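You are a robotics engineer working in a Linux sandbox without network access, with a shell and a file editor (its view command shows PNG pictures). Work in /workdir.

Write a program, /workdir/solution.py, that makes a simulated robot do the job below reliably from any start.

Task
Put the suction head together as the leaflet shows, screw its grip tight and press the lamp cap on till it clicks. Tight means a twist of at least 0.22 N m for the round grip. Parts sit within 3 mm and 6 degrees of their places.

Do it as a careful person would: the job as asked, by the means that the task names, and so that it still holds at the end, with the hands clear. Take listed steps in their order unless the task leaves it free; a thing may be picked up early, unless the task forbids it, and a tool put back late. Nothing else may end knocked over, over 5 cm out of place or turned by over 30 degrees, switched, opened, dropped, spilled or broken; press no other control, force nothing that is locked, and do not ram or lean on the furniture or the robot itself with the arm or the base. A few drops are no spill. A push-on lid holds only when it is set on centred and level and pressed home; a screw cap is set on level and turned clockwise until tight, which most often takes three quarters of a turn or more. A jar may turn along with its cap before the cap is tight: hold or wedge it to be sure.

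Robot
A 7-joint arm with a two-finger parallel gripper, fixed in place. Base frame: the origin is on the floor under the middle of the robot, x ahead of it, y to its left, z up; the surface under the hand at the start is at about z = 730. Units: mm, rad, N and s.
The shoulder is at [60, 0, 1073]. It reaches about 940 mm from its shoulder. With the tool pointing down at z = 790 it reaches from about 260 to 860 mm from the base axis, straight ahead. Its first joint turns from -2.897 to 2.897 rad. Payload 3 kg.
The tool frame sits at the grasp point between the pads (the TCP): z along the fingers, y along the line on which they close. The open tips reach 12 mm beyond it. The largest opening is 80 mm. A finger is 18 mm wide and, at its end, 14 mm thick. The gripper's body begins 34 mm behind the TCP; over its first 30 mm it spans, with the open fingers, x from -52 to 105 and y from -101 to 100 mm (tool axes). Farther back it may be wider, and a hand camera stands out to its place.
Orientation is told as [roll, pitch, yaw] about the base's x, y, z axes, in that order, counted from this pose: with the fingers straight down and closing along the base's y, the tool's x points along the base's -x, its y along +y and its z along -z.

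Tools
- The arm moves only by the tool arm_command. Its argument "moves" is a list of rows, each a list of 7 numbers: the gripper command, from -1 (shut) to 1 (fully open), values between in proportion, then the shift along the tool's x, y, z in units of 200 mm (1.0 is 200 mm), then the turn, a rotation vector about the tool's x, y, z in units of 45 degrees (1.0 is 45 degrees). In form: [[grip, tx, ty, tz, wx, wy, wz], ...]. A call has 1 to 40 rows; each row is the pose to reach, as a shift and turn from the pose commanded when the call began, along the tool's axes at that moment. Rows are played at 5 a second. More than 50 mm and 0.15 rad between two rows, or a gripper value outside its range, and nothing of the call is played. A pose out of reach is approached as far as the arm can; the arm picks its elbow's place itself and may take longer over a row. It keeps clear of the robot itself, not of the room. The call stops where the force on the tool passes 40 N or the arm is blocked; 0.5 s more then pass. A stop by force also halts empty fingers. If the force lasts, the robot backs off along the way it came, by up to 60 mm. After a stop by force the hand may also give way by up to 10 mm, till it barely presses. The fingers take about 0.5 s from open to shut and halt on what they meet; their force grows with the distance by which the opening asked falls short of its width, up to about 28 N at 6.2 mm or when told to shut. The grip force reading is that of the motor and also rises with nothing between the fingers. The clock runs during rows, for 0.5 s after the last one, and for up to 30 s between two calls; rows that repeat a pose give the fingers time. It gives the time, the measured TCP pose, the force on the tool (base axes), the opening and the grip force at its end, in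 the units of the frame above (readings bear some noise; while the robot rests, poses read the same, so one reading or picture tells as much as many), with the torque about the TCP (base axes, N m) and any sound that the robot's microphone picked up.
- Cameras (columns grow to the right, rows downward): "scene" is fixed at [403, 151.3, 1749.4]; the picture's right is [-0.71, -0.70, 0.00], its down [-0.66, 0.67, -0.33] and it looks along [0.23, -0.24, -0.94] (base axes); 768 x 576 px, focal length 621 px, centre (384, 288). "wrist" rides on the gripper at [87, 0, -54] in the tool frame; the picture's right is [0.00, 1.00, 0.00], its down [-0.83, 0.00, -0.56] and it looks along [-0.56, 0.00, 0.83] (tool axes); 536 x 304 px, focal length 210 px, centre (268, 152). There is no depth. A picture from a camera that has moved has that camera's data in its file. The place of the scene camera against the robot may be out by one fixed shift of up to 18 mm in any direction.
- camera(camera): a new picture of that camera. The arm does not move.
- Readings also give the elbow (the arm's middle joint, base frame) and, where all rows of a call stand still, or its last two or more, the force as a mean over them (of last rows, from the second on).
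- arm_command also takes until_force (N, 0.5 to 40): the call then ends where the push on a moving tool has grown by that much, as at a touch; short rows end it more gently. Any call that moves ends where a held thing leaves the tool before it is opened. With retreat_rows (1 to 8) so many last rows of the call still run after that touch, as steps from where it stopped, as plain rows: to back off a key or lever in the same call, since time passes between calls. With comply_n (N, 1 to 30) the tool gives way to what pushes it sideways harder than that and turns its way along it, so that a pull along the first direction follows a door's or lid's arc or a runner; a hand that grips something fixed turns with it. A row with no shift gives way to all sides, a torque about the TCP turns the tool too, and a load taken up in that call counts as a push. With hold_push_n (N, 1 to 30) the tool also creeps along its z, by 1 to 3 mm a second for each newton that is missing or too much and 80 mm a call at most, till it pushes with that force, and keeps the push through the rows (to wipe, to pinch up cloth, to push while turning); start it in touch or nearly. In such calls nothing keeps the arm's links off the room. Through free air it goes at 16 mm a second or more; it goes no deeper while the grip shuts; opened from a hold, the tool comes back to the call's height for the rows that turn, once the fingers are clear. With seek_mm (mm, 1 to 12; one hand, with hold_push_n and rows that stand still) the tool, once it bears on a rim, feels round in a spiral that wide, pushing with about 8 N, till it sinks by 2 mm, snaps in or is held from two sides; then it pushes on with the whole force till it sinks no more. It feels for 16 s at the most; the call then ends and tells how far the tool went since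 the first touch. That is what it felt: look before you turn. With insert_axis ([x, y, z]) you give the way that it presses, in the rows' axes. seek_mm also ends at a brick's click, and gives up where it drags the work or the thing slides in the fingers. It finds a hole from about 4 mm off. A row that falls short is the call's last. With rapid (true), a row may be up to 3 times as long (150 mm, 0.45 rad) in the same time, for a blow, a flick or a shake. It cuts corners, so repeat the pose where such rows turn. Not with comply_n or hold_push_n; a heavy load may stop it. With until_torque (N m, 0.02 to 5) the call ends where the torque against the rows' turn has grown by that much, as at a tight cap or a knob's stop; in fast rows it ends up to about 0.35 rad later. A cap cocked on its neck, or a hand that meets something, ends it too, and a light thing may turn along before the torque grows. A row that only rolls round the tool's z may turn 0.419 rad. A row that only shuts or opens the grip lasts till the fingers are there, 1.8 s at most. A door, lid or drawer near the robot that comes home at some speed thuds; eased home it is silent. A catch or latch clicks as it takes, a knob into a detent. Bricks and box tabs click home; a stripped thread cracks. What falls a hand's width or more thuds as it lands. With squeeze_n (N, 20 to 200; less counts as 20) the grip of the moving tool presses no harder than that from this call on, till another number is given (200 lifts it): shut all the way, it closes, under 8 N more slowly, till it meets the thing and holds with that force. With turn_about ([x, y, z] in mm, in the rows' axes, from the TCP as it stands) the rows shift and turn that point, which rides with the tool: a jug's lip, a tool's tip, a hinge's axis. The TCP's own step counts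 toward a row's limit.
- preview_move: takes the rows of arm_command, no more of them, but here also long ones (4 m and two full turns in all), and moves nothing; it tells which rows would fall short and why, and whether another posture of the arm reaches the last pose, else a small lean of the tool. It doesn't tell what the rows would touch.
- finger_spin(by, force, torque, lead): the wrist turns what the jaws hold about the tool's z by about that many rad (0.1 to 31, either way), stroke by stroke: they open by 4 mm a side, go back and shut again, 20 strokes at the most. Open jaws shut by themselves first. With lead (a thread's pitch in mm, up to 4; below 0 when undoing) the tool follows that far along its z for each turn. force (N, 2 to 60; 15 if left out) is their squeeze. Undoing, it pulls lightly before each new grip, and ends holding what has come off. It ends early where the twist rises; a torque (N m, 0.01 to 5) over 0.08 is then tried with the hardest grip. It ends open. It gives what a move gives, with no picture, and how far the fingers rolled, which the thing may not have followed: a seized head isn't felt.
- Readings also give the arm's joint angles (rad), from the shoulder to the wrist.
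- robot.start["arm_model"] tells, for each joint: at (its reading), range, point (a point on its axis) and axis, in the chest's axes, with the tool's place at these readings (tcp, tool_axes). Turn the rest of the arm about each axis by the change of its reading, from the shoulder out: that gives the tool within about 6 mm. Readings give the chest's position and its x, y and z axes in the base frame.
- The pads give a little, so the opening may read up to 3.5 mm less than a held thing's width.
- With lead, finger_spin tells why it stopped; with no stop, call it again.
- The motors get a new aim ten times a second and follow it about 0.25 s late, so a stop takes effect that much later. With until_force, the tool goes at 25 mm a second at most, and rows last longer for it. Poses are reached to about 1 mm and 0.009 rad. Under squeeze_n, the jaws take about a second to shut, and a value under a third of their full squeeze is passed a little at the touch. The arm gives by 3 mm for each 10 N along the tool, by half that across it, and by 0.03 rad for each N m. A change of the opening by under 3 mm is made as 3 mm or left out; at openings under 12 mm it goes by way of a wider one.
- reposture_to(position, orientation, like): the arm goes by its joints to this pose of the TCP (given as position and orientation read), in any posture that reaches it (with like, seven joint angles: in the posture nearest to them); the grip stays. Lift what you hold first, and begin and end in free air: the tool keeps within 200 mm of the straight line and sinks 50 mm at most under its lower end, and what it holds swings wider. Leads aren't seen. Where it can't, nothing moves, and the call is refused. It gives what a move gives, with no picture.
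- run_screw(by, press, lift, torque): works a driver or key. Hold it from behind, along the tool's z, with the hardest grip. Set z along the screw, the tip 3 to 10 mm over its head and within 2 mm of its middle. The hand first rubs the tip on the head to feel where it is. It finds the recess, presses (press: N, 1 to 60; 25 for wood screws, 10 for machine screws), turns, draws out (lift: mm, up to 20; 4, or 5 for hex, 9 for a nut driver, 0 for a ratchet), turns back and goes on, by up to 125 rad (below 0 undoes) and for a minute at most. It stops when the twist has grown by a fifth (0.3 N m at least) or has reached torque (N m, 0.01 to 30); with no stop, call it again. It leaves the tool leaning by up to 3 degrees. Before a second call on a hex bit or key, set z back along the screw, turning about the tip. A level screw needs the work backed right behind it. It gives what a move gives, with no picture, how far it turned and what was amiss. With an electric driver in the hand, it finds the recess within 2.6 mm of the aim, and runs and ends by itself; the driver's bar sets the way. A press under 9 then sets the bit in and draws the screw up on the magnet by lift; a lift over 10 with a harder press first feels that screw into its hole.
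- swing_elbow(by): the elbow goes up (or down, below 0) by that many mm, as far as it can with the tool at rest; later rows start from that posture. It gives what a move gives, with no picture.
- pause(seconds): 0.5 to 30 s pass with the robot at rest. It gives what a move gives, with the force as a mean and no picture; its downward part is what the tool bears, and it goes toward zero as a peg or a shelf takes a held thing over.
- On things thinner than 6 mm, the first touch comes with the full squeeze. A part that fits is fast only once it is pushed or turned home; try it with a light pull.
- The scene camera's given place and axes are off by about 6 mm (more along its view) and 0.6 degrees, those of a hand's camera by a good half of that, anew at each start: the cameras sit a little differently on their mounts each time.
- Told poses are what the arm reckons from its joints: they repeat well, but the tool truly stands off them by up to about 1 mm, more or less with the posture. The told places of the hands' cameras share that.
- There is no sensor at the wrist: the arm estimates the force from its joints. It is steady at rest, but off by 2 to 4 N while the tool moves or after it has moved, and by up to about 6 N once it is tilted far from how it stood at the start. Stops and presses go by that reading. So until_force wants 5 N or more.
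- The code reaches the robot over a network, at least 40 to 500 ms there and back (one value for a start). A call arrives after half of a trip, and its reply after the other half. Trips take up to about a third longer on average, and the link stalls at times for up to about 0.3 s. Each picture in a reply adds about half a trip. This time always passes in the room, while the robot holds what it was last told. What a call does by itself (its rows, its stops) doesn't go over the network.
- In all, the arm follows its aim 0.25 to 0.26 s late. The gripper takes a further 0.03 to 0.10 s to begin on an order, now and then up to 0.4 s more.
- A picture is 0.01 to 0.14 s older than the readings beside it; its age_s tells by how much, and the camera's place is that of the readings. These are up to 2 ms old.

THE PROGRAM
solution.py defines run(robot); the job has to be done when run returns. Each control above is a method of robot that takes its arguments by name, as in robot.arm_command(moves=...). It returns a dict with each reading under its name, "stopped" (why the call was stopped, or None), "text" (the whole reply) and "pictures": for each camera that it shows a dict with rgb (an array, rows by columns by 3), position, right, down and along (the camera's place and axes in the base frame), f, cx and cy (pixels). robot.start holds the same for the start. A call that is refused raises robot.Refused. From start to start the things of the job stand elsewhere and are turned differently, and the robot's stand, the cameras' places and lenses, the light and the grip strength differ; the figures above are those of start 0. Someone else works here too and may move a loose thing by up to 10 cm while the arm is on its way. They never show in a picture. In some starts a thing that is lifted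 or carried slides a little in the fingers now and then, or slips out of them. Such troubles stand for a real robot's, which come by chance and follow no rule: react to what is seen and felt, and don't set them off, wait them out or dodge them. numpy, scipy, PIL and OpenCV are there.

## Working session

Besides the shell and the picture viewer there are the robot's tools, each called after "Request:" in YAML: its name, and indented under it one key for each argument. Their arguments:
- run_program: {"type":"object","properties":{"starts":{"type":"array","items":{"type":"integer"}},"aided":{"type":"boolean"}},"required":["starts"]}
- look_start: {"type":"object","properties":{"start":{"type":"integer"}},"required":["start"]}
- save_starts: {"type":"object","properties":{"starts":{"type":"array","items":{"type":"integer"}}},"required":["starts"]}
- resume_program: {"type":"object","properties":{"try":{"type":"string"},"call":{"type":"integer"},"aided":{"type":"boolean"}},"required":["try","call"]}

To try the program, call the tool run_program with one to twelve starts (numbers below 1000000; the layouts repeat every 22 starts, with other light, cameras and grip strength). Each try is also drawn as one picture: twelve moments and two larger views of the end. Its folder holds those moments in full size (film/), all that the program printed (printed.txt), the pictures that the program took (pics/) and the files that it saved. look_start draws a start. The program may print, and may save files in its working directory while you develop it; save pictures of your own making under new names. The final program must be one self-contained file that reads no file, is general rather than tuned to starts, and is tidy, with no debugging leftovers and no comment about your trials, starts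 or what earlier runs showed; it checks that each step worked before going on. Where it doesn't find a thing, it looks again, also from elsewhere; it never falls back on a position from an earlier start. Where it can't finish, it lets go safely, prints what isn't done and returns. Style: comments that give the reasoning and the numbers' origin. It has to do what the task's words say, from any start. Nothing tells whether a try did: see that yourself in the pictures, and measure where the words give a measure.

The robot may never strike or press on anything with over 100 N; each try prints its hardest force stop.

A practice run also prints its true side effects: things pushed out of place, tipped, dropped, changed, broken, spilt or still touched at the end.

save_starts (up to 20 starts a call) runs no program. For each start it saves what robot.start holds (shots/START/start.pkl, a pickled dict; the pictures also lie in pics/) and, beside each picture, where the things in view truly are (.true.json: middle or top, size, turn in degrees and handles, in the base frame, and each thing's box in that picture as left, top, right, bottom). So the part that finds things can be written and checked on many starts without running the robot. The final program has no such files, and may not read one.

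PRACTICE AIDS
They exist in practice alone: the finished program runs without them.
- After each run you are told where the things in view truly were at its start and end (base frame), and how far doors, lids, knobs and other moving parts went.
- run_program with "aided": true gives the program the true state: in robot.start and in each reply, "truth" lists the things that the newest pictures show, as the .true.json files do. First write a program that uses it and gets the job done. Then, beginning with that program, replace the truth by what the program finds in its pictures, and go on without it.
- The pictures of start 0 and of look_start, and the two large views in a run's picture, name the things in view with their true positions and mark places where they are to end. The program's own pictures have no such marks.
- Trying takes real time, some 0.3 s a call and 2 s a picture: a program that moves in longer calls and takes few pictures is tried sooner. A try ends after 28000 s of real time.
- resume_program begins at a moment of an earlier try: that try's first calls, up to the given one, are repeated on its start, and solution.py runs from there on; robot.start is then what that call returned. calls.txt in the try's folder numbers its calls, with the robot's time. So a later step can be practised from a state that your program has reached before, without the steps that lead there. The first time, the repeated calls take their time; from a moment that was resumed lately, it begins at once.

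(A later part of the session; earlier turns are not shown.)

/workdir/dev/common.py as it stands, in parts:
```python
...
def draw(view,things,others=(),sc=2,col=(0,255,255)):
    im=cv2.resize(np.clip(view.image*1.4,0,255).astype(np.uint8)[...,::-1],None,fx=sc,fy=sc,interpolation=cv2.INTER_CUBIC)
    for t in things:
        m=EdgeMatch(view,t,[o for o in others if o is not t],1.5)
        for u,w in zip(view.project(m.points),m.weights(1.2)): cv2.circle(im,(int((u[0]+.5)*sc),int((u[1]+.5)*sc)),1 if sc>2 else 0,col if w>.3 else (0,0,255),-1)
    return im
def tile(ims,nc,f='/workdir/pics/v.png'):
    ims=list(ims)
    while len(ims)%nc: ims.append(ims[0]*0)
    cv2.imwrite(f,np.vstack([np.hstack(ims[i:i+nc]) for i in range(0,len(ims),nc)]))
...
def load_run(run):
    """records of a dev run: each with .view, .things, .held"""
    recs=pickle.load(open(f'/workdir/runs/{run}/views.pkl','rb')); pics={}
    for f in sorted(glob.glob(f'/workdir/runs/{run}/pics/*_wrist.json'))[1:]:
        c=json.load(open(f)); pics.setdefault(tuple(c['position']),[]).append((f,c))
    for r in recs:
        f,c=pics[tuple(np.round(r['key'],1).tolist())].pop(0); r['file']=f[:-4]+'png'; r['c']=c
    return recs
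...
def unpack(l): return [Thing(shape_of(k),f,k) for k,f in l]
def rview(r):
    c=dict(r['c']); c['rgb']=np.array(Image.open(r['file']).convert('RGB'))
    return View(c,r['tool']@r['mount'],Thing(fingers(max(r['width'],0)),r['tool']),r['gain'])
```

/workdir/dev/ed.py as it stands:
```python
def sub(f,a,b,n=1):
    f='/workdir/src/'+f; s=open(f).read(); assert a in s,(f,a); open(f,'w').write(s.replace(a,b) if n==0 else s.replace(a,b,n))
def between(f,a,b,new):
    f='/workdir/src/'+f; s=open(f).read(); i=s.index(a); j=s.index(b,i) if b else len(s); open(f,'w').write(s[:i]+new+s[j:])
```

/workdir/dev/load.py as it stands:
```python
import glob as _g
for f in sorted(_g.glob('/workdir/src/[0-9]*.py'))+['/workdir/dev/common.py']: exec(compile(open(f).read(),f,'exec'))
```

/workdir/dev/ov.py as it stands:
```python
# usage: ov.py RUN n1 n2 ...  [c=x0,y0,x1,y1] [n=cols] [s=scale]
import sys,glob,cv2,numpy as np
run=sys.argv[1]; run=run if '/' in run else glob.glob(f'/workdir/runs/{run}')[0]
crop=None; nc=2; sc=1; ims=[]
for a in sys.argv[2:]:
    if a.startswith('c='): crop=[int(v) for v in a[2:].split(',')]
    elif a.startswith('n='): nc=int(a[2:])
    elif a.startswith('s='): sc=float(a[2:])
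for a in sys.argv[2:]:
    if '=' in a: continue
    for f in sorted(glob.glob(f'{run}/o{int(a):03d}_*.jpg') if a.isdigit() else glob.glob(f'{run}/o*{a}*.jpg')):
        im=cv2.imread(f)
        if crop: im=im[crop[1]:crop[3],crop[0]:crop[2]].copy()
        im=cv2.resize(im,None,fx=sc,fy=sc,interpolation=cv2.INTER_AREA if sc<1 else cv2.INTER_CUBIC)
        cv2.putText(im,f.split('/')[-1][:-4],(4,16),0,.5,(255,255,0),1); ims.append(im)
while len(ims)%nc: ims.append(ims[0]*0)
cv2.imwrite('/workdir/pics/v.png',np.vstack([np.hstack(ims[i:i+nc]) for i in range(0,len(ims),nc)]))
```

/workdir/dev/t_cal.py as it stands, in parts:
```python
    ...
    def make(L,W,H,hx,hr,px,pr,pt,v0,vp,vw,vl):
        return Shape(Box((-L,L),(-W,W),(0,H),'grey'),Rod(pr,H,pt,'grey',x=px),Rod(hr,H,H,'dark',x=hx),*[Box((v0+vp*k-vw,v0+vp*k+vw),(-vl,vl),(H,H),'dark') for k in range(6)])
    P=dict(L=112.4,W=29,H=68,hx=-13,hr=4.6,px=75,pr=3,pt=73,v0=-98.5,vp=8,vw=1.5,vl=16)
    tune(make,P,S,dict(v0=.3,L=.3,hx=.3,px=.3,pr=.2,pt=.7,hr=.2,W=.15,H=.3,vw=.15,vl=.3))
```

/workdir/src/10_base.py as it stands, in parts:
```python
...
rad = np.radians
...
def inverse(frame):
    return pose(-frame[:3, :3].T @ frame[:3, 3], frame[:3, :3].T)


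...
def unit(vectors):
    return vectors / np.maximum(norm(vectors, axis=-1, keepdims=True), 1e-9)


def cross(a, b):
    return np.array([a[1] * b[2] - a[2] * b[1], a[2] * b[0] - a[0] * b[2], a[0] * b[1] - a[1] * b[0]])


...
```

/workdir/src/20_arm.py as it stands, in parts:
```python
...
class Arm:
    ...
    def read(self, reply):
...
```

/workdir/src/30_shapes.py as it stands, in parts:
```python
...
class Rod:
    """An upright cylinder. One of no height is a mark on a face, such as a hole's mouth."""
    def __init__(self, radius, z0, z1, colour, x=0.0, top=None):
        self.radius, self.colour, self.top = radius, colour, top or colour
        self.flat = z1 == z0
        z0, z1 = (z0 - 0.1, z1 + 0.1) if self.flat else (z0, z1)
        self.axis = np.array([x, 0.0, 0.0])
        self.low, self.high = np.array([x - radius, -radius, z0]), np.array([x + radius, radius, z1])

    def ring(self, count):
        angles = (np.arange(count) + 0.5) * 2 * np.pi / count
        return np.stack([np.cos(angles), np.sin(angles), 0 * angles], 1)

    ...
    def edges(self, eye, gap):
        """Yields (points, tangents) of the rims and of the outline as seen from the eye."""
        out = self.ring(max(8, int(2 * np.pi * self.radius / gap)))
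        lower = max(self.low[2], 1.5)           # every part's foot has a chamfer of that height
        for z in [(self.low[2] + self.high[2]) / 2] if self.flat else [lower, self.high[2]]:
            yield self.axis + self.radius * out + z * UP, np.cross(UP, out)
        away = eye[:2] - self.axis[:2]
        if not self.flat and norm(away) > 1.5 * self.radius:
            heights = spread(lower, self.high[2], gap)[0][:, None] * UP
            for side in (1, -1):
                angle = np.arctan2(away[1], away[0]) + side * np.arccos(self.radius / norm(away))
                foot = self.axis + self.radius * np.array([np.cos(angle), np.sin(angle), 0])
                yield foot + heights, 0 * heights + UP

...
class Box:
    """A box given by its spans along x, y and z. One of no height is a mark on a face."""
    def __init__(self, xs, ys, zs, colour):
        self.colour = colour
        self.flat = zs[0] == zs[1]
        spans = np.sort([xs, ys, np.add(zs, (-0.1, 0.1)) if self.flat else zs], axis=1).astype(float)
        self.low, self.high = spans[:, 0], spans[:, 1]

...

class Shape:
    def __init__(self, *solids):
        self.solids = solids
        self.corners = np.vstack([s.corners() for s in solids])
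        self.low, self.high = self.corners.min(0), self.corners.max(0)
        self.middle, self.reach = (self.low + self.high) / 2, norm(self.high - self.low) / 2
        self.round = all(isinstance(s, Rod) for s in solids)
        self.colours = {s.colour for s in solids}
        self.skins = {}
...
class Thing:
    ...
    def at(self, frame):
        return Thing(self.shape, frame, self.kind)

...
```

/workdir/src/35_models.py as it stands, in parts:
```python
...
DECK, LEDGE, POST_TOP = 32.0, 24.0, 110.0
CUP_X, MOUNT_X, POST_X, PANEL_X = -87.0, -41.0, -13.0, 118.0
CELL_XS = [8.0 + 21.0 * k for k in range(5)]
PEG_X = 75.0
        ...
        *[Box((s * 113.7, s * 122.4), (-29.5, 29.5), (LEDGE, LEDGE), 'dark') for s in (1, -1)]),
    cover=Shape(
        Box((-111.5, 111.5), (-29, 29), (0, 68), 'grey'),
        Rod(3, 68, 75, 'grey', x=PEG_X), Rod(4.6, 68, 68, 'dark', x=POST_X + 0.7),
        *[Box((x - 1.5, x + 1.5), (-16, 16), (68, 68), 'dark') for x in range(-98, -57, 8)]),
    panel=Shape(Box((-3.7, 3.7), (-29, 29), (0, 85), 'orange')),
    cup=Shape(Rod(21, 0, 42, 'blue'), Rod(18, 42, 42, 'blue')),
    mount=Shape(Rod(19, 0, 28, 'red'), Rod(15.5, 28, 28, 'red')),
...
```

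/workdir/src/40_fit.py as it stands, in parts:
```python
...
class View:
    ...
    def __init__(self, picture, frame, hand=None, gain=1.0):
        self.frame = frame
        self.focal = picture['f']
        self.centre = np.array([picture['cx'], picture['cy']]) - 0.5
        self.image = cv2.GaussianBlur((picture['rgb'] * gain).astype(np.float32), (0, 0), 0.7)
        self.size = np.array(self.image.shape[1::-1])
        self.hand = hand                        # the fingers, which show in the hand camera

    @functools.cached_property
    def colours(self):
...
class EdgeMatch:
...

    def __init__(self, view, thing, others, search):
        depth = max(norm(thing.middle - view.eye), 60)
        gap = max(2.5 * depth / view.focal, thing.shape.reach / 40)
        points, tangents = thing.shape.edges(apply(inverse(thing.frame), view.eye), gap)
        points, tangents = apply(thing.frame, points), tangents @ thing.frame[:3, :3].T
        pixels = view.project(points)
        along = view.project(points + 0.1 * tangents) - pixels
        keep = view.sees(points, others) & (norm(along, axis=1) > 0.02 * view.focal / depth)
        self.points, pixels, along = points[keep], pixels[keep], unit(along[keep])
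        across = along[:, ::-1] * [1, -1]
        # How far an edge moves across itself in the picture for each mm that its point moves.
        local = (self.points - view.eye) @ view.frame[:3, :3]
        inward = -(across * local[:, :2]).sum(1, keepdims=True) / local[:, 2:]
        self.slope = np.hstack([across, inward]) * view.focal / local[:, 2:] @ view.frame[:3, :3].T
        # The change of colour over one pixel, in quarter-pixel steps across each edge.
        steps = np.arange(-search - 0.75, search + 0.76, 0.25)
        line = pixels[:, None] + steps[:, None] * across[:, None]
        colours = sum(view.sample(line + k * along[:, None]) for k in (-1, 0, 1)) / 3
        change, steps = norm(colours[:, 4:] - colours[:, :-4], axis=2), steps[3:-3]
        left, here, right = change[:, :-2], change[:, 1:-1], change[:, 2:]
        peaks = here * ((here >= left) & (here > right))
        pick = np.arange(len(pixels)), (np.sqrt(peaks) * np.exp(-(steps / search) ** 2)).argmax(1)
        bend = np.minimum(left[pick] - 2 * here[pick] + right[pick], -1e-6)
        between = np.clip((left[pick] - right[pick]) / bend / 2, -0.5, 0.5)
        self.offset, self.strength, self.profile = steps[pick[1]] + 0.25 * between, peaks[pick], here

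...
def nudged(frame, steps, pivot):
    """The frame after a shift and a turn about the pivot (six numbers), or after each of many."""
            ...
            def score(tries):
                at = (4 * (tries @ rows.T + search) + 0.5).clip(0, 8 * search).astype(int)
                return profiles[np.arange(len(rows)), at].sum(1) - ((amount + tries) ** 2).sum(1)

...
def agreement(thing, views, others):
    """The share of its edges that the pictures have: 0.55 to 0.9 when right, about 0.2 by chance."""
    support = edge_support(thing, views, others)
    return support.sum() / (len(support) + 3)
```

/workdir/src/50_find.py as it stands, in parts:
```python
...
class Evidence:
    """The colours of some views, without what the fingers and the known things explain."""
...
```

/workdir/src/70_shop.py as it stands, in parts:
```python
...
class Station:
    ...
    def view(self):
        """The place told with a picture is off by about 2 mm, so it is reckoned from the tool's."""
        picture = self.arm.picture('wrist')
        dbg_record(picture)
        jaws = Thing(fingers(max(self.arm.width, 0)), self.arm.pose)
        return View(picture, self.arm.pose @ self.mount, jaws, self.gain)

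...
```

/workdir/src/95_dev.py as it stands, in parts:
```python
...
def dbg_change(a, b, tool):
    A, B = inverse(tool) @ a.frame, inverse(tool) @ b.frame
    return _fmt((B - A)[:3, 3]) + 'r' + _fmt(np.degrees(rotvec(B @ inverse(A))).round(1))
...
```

View /workdir/pics/v.png

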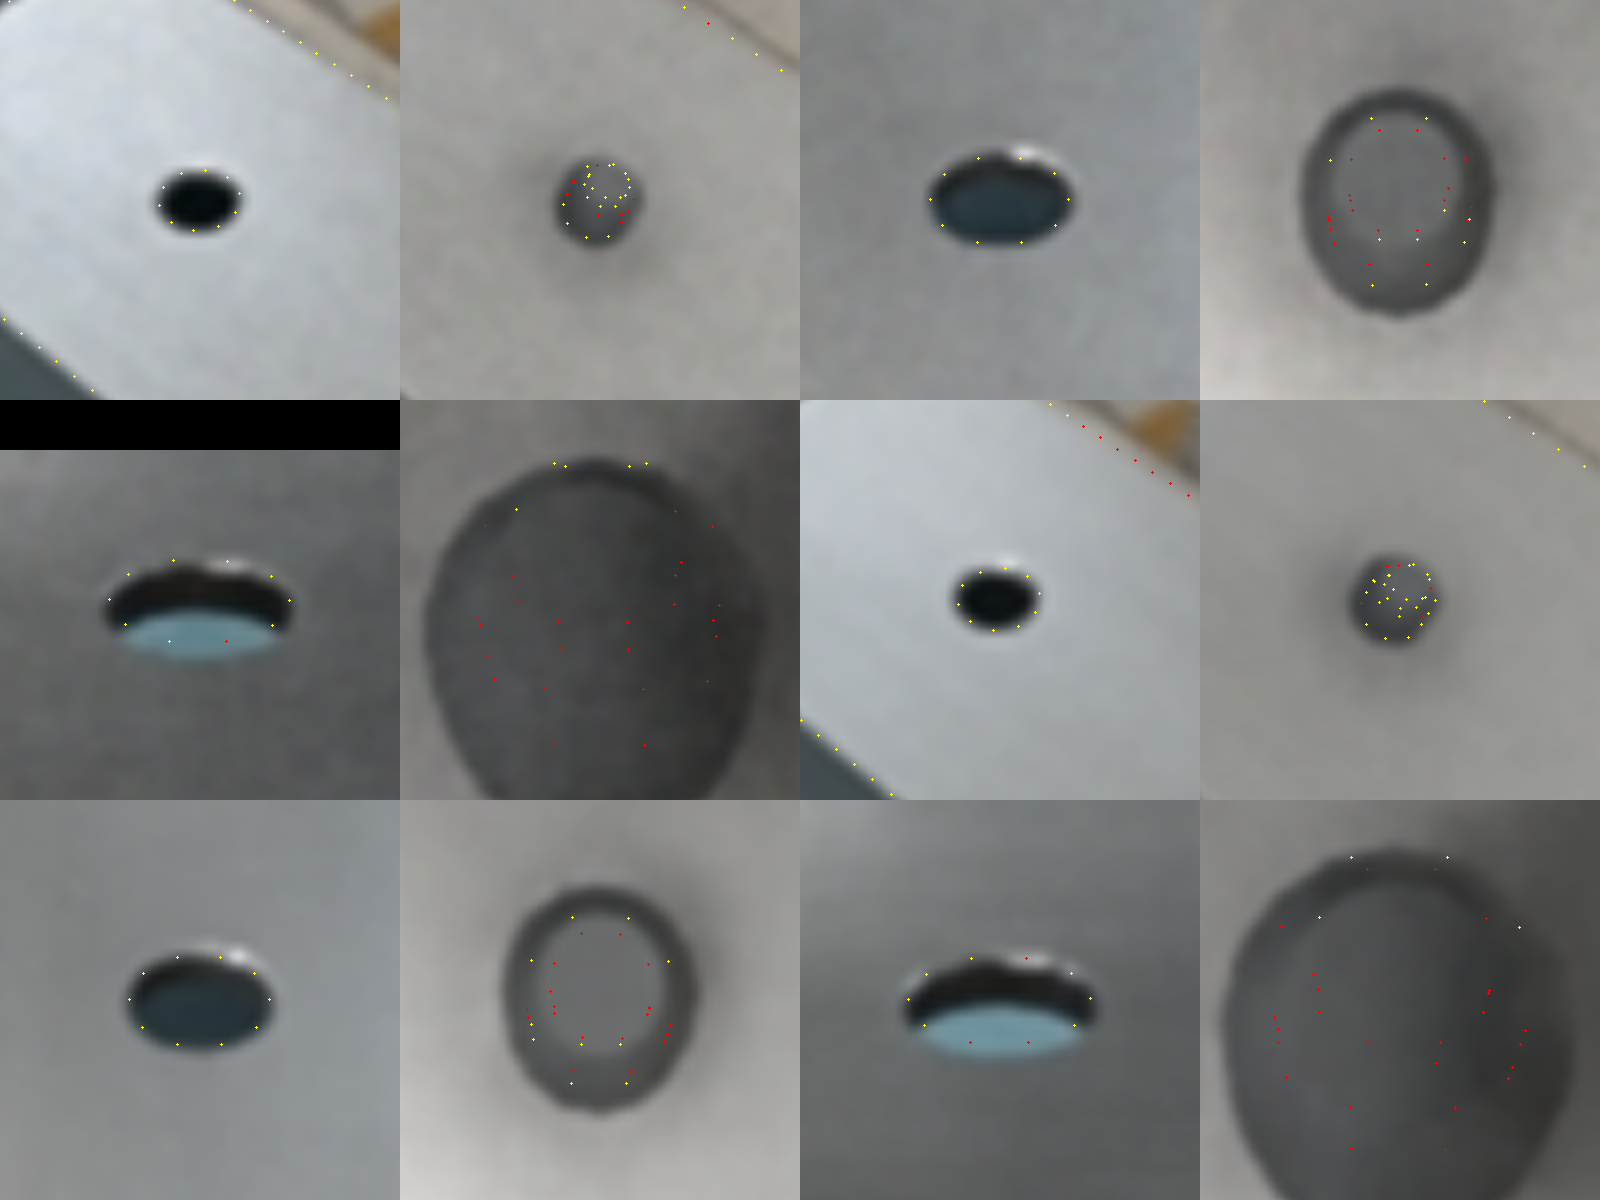

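```bash
cd /workdir; cat > /tmp/e.py <<'E'
exec(open('/workdir/dev/ed.py').read())
sub('30_shapes.py',"out = self.ring(max(8, int(2 * np.pi * self.radius / gap)))","out = self.ring(max(20, int(2 * np.pi * self.radius / gap)))")
E
python3 /tmp/e.py; sed -i "s/Rod(pr,H,pt,'grey',x=px),/Rod(pr,H,pt,'grey',x=px),Rod(2.7,75,75,'grey',x=px),/; s/hx=-13,hr=4.6,px=75,pr=3,pt=73,v0=-98.5/hx=-13,hr=5.3,px=75,pr=4,pt=72.5,v0=-98.8/" dev/t_cal.py; timeout 560 python3 dev/t_cal.py cover; python3 dev/ov.py 012_start3 119 127 c=336,0,736,400 n=2 s=2
```

```text
0.729 {'L': 112.1, 'W': 29.0, 'H': 67.7, 'hx': -12.7, 'hr': 5.1, 'px': 75.3, 'pr': 4.0, 'pt': 72.5, 'v0': -98.5, 'vp': 8, 'vw': 1.5, 'vl': 16.0}
0.732 {'L': 112.4, 'W': 29.0, 'H': 67.7, 'hx': -12.7, 'hr': 5.1, 'px': 75.0, 'pr': 4.0, 'pt': 72.5, 'v0': -98.5, 'vp': 8, 'vw': 1.5, 'vl': 16.0}
```

View /workdir/pics/v.png

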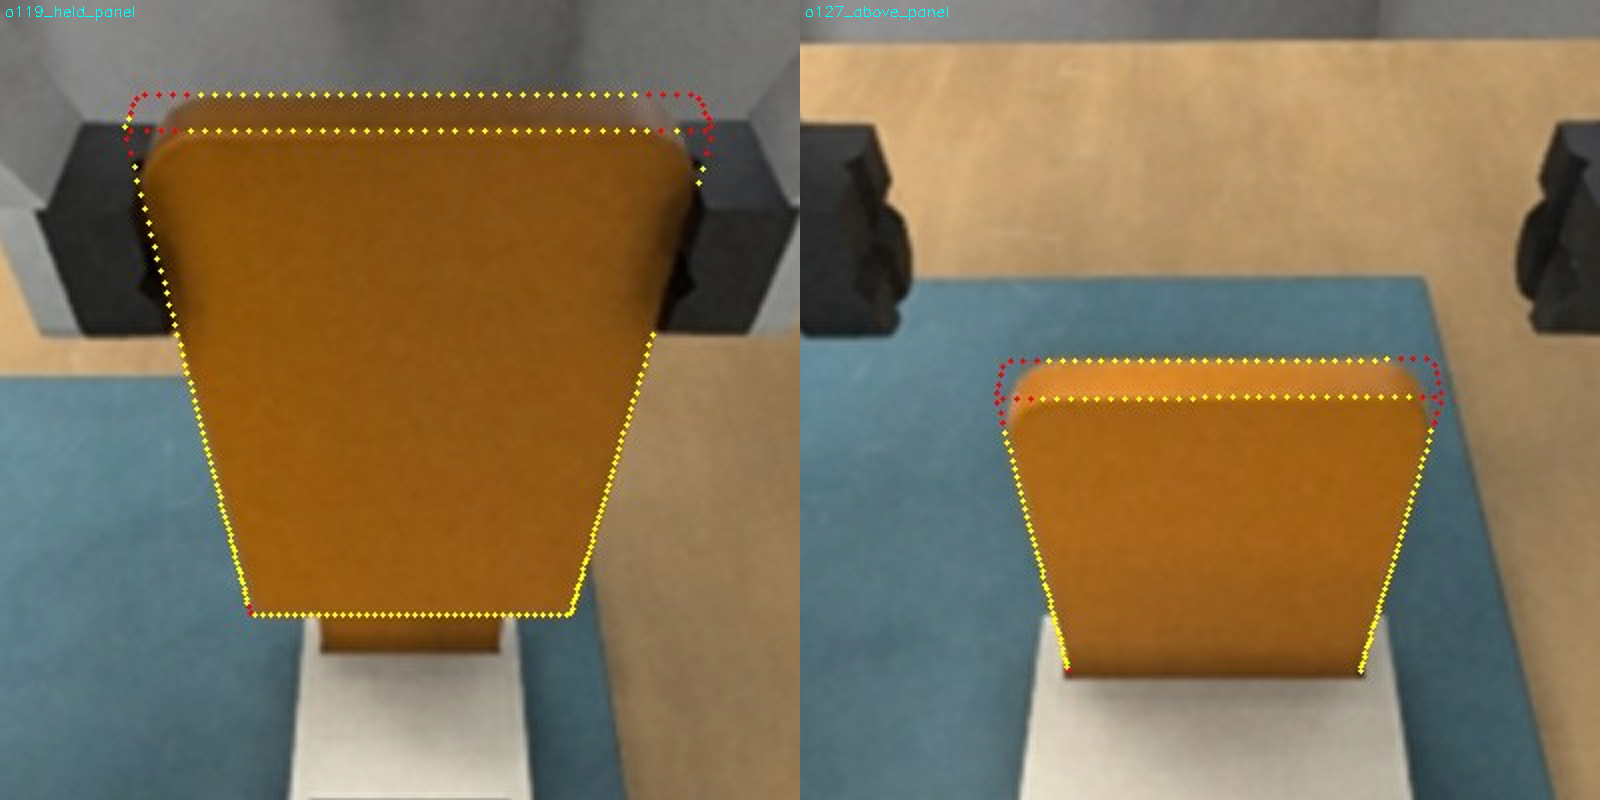

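```bash
cd /workdir; cat > /tmp/e.py <<'E'
exec(open('/workdir/dev/ed.py').read())
between('35_models.py',"    cover=Shape(","    cup=Shape",'''    cover=Shape(
        Box((-112.4, 112.4), (-29, 29), (0, 67.8), 'grey'), Rod(5.1, 67.8, 67.8, 'dark', x=POST_X),
        Rod(4, 67.8, 72.5, 'grey', x=PEG_X), Rod(2.7, 75, 75, 'grey', x=PEG_X),
        *[Box((x - 100, x - 97), (-16, 16), (67.8, 67.8), 'dark') for x in range(0, 41, 8)]),
    panel=Shape(Plate((-3.7, 3.7), (-29, 29), (0, 85), 'orange')),
''')
sub('35_models.py',"-87.0, -41.0, -13.0, 118.0","-87.0, -41.0, -12.8, 118.0")
sub('30_shapes.py','''class Shape:''','''class Plate(Box):
    """A box whose outline has its two top corners rounded by 6 mm."""

    def edges(self, eye, gap):
        for points, tangents in super().edges(eye, gap):
            out = points - np.clip(points, self.low + [0, 6, 0], self.high - [0, 6, 6])
            corner = (np.abs(out[:, 1:]) > 0).all(1)
            points[corner] += 6 * unit(out[corner]) - out[corner]
            keep = ~corner | (tangents[:, 0] == 0)
            tangents[corner] = np.cross([1, 0, 0], unit(out[corner]))
            yield points[keep], tangents[keep]


class Shape:''')
sub('40_fit.py','''    def __init__(self, view, thing, others, search):
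''','''    def __init__(self, view, thing, others, search):
''')
sub('40_fit.py','''        self.points, pixels, along = points[keep]''','''        if view.rims_only:
            keep &= np.abs(unit(along)[:, 0]) > 0.45
        self.points, pixels, along = points[keep]''')
sub('40_fit.py','''        self.hand = hand                        # the fingers, which show in the hand camera
''','''        self.hand = hand                        # the fingers, which show in the hand camera
        self.rims_only = False                  # whether fits leave out edges that run down the picture
''')
E
python3 /tmp/e.py; cat > dev/t_h4.py <<'E'
import sys; exec(open('/workdir/dev/load.py').read())
import copy
def track(part,view,others,tool,V):
    rims=copy.copy(view); rims.rims_only=True
    fit=functools.partial(fit_edges,others=others,axes=tool[:3,:3],pivot=tool[:3,3])
    ev=Evidence([view],[])
    def rate(t):
        return agreement(t,[rims],others), ev.score(t.shape,t.frame[None])
    same=fit(part,[view],slack=(0.25,0.05,0.05,0.02,0.1,0.02))
    slid=fit(fit(part,[rims],slack=(2,0,5,0,5,0),wide=18),[rims],slack=(0.5,0,1,0,1.5,0))
    return same,slid,rate(same),rate(slid)
if __name__=='__main__':
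  rng=np.random.default_rng(1)
  for run in sys.argv[1:]:
    recs=load_run(run); first=None
    for n,r in enumerate(recs):
        if not r['held']: first=None; continue
        tool=r['tool']; part=unpack(r['held'])[0]
        if first is None: first=inverse(tool)@part.frame; k=0
        k+=1
        if k>3: continue
        part.frame=tool@first; v=rview(r); others=unpack(r['things'])
        same,slid,(a0,(c0,s0)),(a1,(c1,s1))=track(part,v,others,tool,0)
        d=np.array([rng.normal()*2,0,rng.uniform(-8,8),0,rad(rng.normal()*4),0]); off=part.at(tool@nudged(inverse(tool)@same.frame,d,np.zeros(3)))
        same2,slid2,(b0,(e0,_)),(b1,(e1,_))=track(off,v,others,tool,0)
        print(run[-2:],int(r['t']),part.kind[:5],f'| {a0:.2f} {a1:.2f} col {(c1-c0)[0]/s0[0]:+.2f}',dbg_change(same,slid,tool),f'|| {b0:.2f} {b1:.2f} col {(e1-e0)[0]/s0[0]:+.2f}',dbg_change(same,off,tool),'->',dbg_change(same,slid2,tool))
E
sh dev/par.sh dev/t_h4.py "012_start3 012_start4 012_start5" "012_start6 012_start8 012_start21" > /tmp/h4.txt 2>&1; cat dev/par.sh; wc -l /tmp/h4.txt; sed -i 's/, /,/g' /tmp/h4.txt; echo FALSEPOS; awk '$6-$5>0.12' /tmp/h4.txt | cut -d'|' -f1,2 | head -40
```

```text
export OMP_NUM_THREADS=1 OPENBLAS_NUM_THREADS=1
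timeout 400 python3 -u $1 $2 > /tmp/a.txt 2>&1 & timeout 400 python3 -u $1 $3 > /tmp/b.txt 2>&1; wait; cat /tmp/a.txt /tmp/b.txt
271 /tmp/h4.txt
FALSEPOS
t3 174 motor | 0.59 0.73 col +0.00 [-1.43,0.03,0.52]r[-0.0,-1.0,-0.0] 
t3 178 motor | 0.61 0.76 col -0.01 [-1.22,0.02,0.36]r[-0.0,-1.0,-0.0] 
t3 181 motor | 0.58 0.76 col -0.01 [-1.09,-0.03,0.35]r[0.0,-1.0,0.0] 
t3 374 cell | 0.62 0.76 col -0.01 [0.25,-0.02,-0.84]r[0.0,-1.1,0.0] 
t3 379 cell | 0.62 0.76 col -0.01 [0.39,-0.01,-1.05]r[0.0,-1.2,0.0] 
t3 416 cell | 0.61 0.74 col +0.01 [0.27,-0.01,-0.99]r[0.0,-1.1,0.0] 
t3 422 cell | 0.59 0.74 col +0.01 [0.44,-0.02,-1.07]r[0.0,-1.1,0.0] 
t3 424 cell | 0.62 0.76 col +0.00 [0.53,0.0,-1.07]r[0.0,-1.0,0.0] 
t3 460 cell | 0.61 0.76 col -0.01 [0.54,0.06,-0.02]r[-0.0,-1.0,0.0] 
t3 597 cell | 0.12 0.27 col +0.24 [-2.29,0.01,-8.98]r[-0.0,-2.1,-0.0] 
t3 600 cell | 0.07 0.29 col +0.27 [3.36,0.04,-8.01]r[-0.0,1.6,0.0] 
t3 603 cell | 0.05 0.22 col +0.07 [5.89,0.03,-3.87]r[-0.0,4.9,0.0] 
t3 634 bar | 0.50 0.73 col +0.03 [0.89,0.06,-1.17]r[-0.0,0.5,0.0] 
t3 639 bar | 0.47 0.67 col +0.03 [-0.84,0.06,0.65]r[-0.0,-0.9,0.0] 
t3 642 bar | 0.49 0.73 col -0.07 [1.75,0.05,-6.63]r[-0.0,-3.2,0.0] 
t3 756 cover | 0.22 0.56 col +0.02 [0.77,-0.0,-0.09]r[0.0,-0.2,-0.0] 
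t3 759 cover | 0.21 0.62 col +0.01 [1.54,0.01,-0.26]r[-0.0,0.3,-0.0] 
t3 763 cover | 0.21 0.61 col +0.01 [1.71,0.01,-0.31]r[-0.0,0.4,-0.0] 
t3 971 cover | 0.40 0.53 col +0.00 [0.76,-0.03,0.0]r[0.0,0.2,-0.0] 
t3 1117 cover | 0.22 0.56 col +0.01 [1.11,-0.0,0.15]r[0.0,0.2,-0.0] 
t3 1124 cover | 0.29 0.59 col +0.06 [1.16,0.01,0.05]r[-0.0,0.4,-0.0] 
t3 1127 cover | 0.25 0.58 col +0.06 [1.09,0.02,0.09]r[-0.0,0.3,-0.0] 
t4 167 motor | 0.58 0.78 col -0.01 [-1.58,-0.0,0.36]r[-0.0,-1.1,-0.0] 
t4 172 motor | 0.50 0.67 col +0.00 [-1.11,-0.04,0.13]r[-0.0,-0.9,-0.0] 
t4 174 motor | 0.52 0.70 col +0.01 [-1.05,-0.05,0.03]r[-0.0,-1.0,-0.0] 
t4 482 bar | 0.62 0.84 col -0.07 [1.47,0.0,-6.43]r[-0.0,-3.9,0.0] 
t4 488 bar | 0.64 0.82 col -0.06 [1.14,0.0,-4.75]r[-0.0,-2.4,0.0] 
t4 491 bar | 0.64 0.86 col -0.03 [1.1,0.01,-4.79]r[-0.0,-2.5,0.0] 
t4 522 panel | 0.05 0.53 col -0.00 [-1.68,0.02,-0.48]r[-0.0,-1.1,0.0] 
t4 525 panel | 0.00 0.62 col -0.02 [-1.83,0.01,-0.45]r[0.0,-1.1,0.0] 
t4 530 panel | 0.00 0.62 col -0.04 [-1.8,0.03,-0.45]r[-0.0,-1.1,0.0] 
t5 183 motor | 0.55 0.72 col +0.02 [-1.22,0.0,0.44]r[-0.0,-1.0,-0.0] 
t5 214 motor | 0.57 0.72 col -0.00 [-1.12,0.02,0.43]r[-0.0,-1.0,-0.0] 
t5 218 motor | 0.56 0.69 col -0.01 [-1.18,0.01,0.42]r[-0.0,-1.0,-0.0] 
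t5 222 motor | 0.56 0.70 col -0.01 [-0.97,0.01,0.26]r[-0.0,-1.1,-0.0] 
t5 320 cell | 0.48 0.68 col -0.00 [0.7,-0.01,-0.08]r[0.0,3.1,-0.0] 
t5 399 cell | 0.56 0.71 col +0.01 [-0.07,0.05,-0.84]r[-0.0,-1.1,-0.0] 
t5 598 panel | 0.02 0.62 col -0.02 [-1.27,0.13,-0.16]r[-0.0,-1.0,0.0] 
t5 600 panel | 0.09 0.62 col -0.01 [-1.18,0.07,-0.15]r[-0.0,-0.9,0.0] 
t5 604 panel | 0.10 0.62 col -0.02 [-1.14,0.08,-0.15]r[-0.0,-0.9,0.0] 
```

```bash
cd /workdir; cat > /tmp/a.py <<'E'
exec(open('/workdir/dev/load.py').read())
ims=[]
for a in ['012_start4:488','012_start3:639','012_start4:172','012_start5:218']:
    run,t=a.split(':'); recs=load_run(run)
    for r in [r for r in recs if r['held'] and abs(r['t']-float(t))<1.2][:1]:
        v=rview(r); part=unpack(r['held'])[0]; others=unpack(r['things']); tool=r['tool']
        for th in ([],[part]):
            im=draw(v,th,others,sc=4)[::-1,::-1]; ims.append(im[0:760,850:1300])
tile(ims,4)
E
python3 /tmp/a.py
```

```text
(no output)
```

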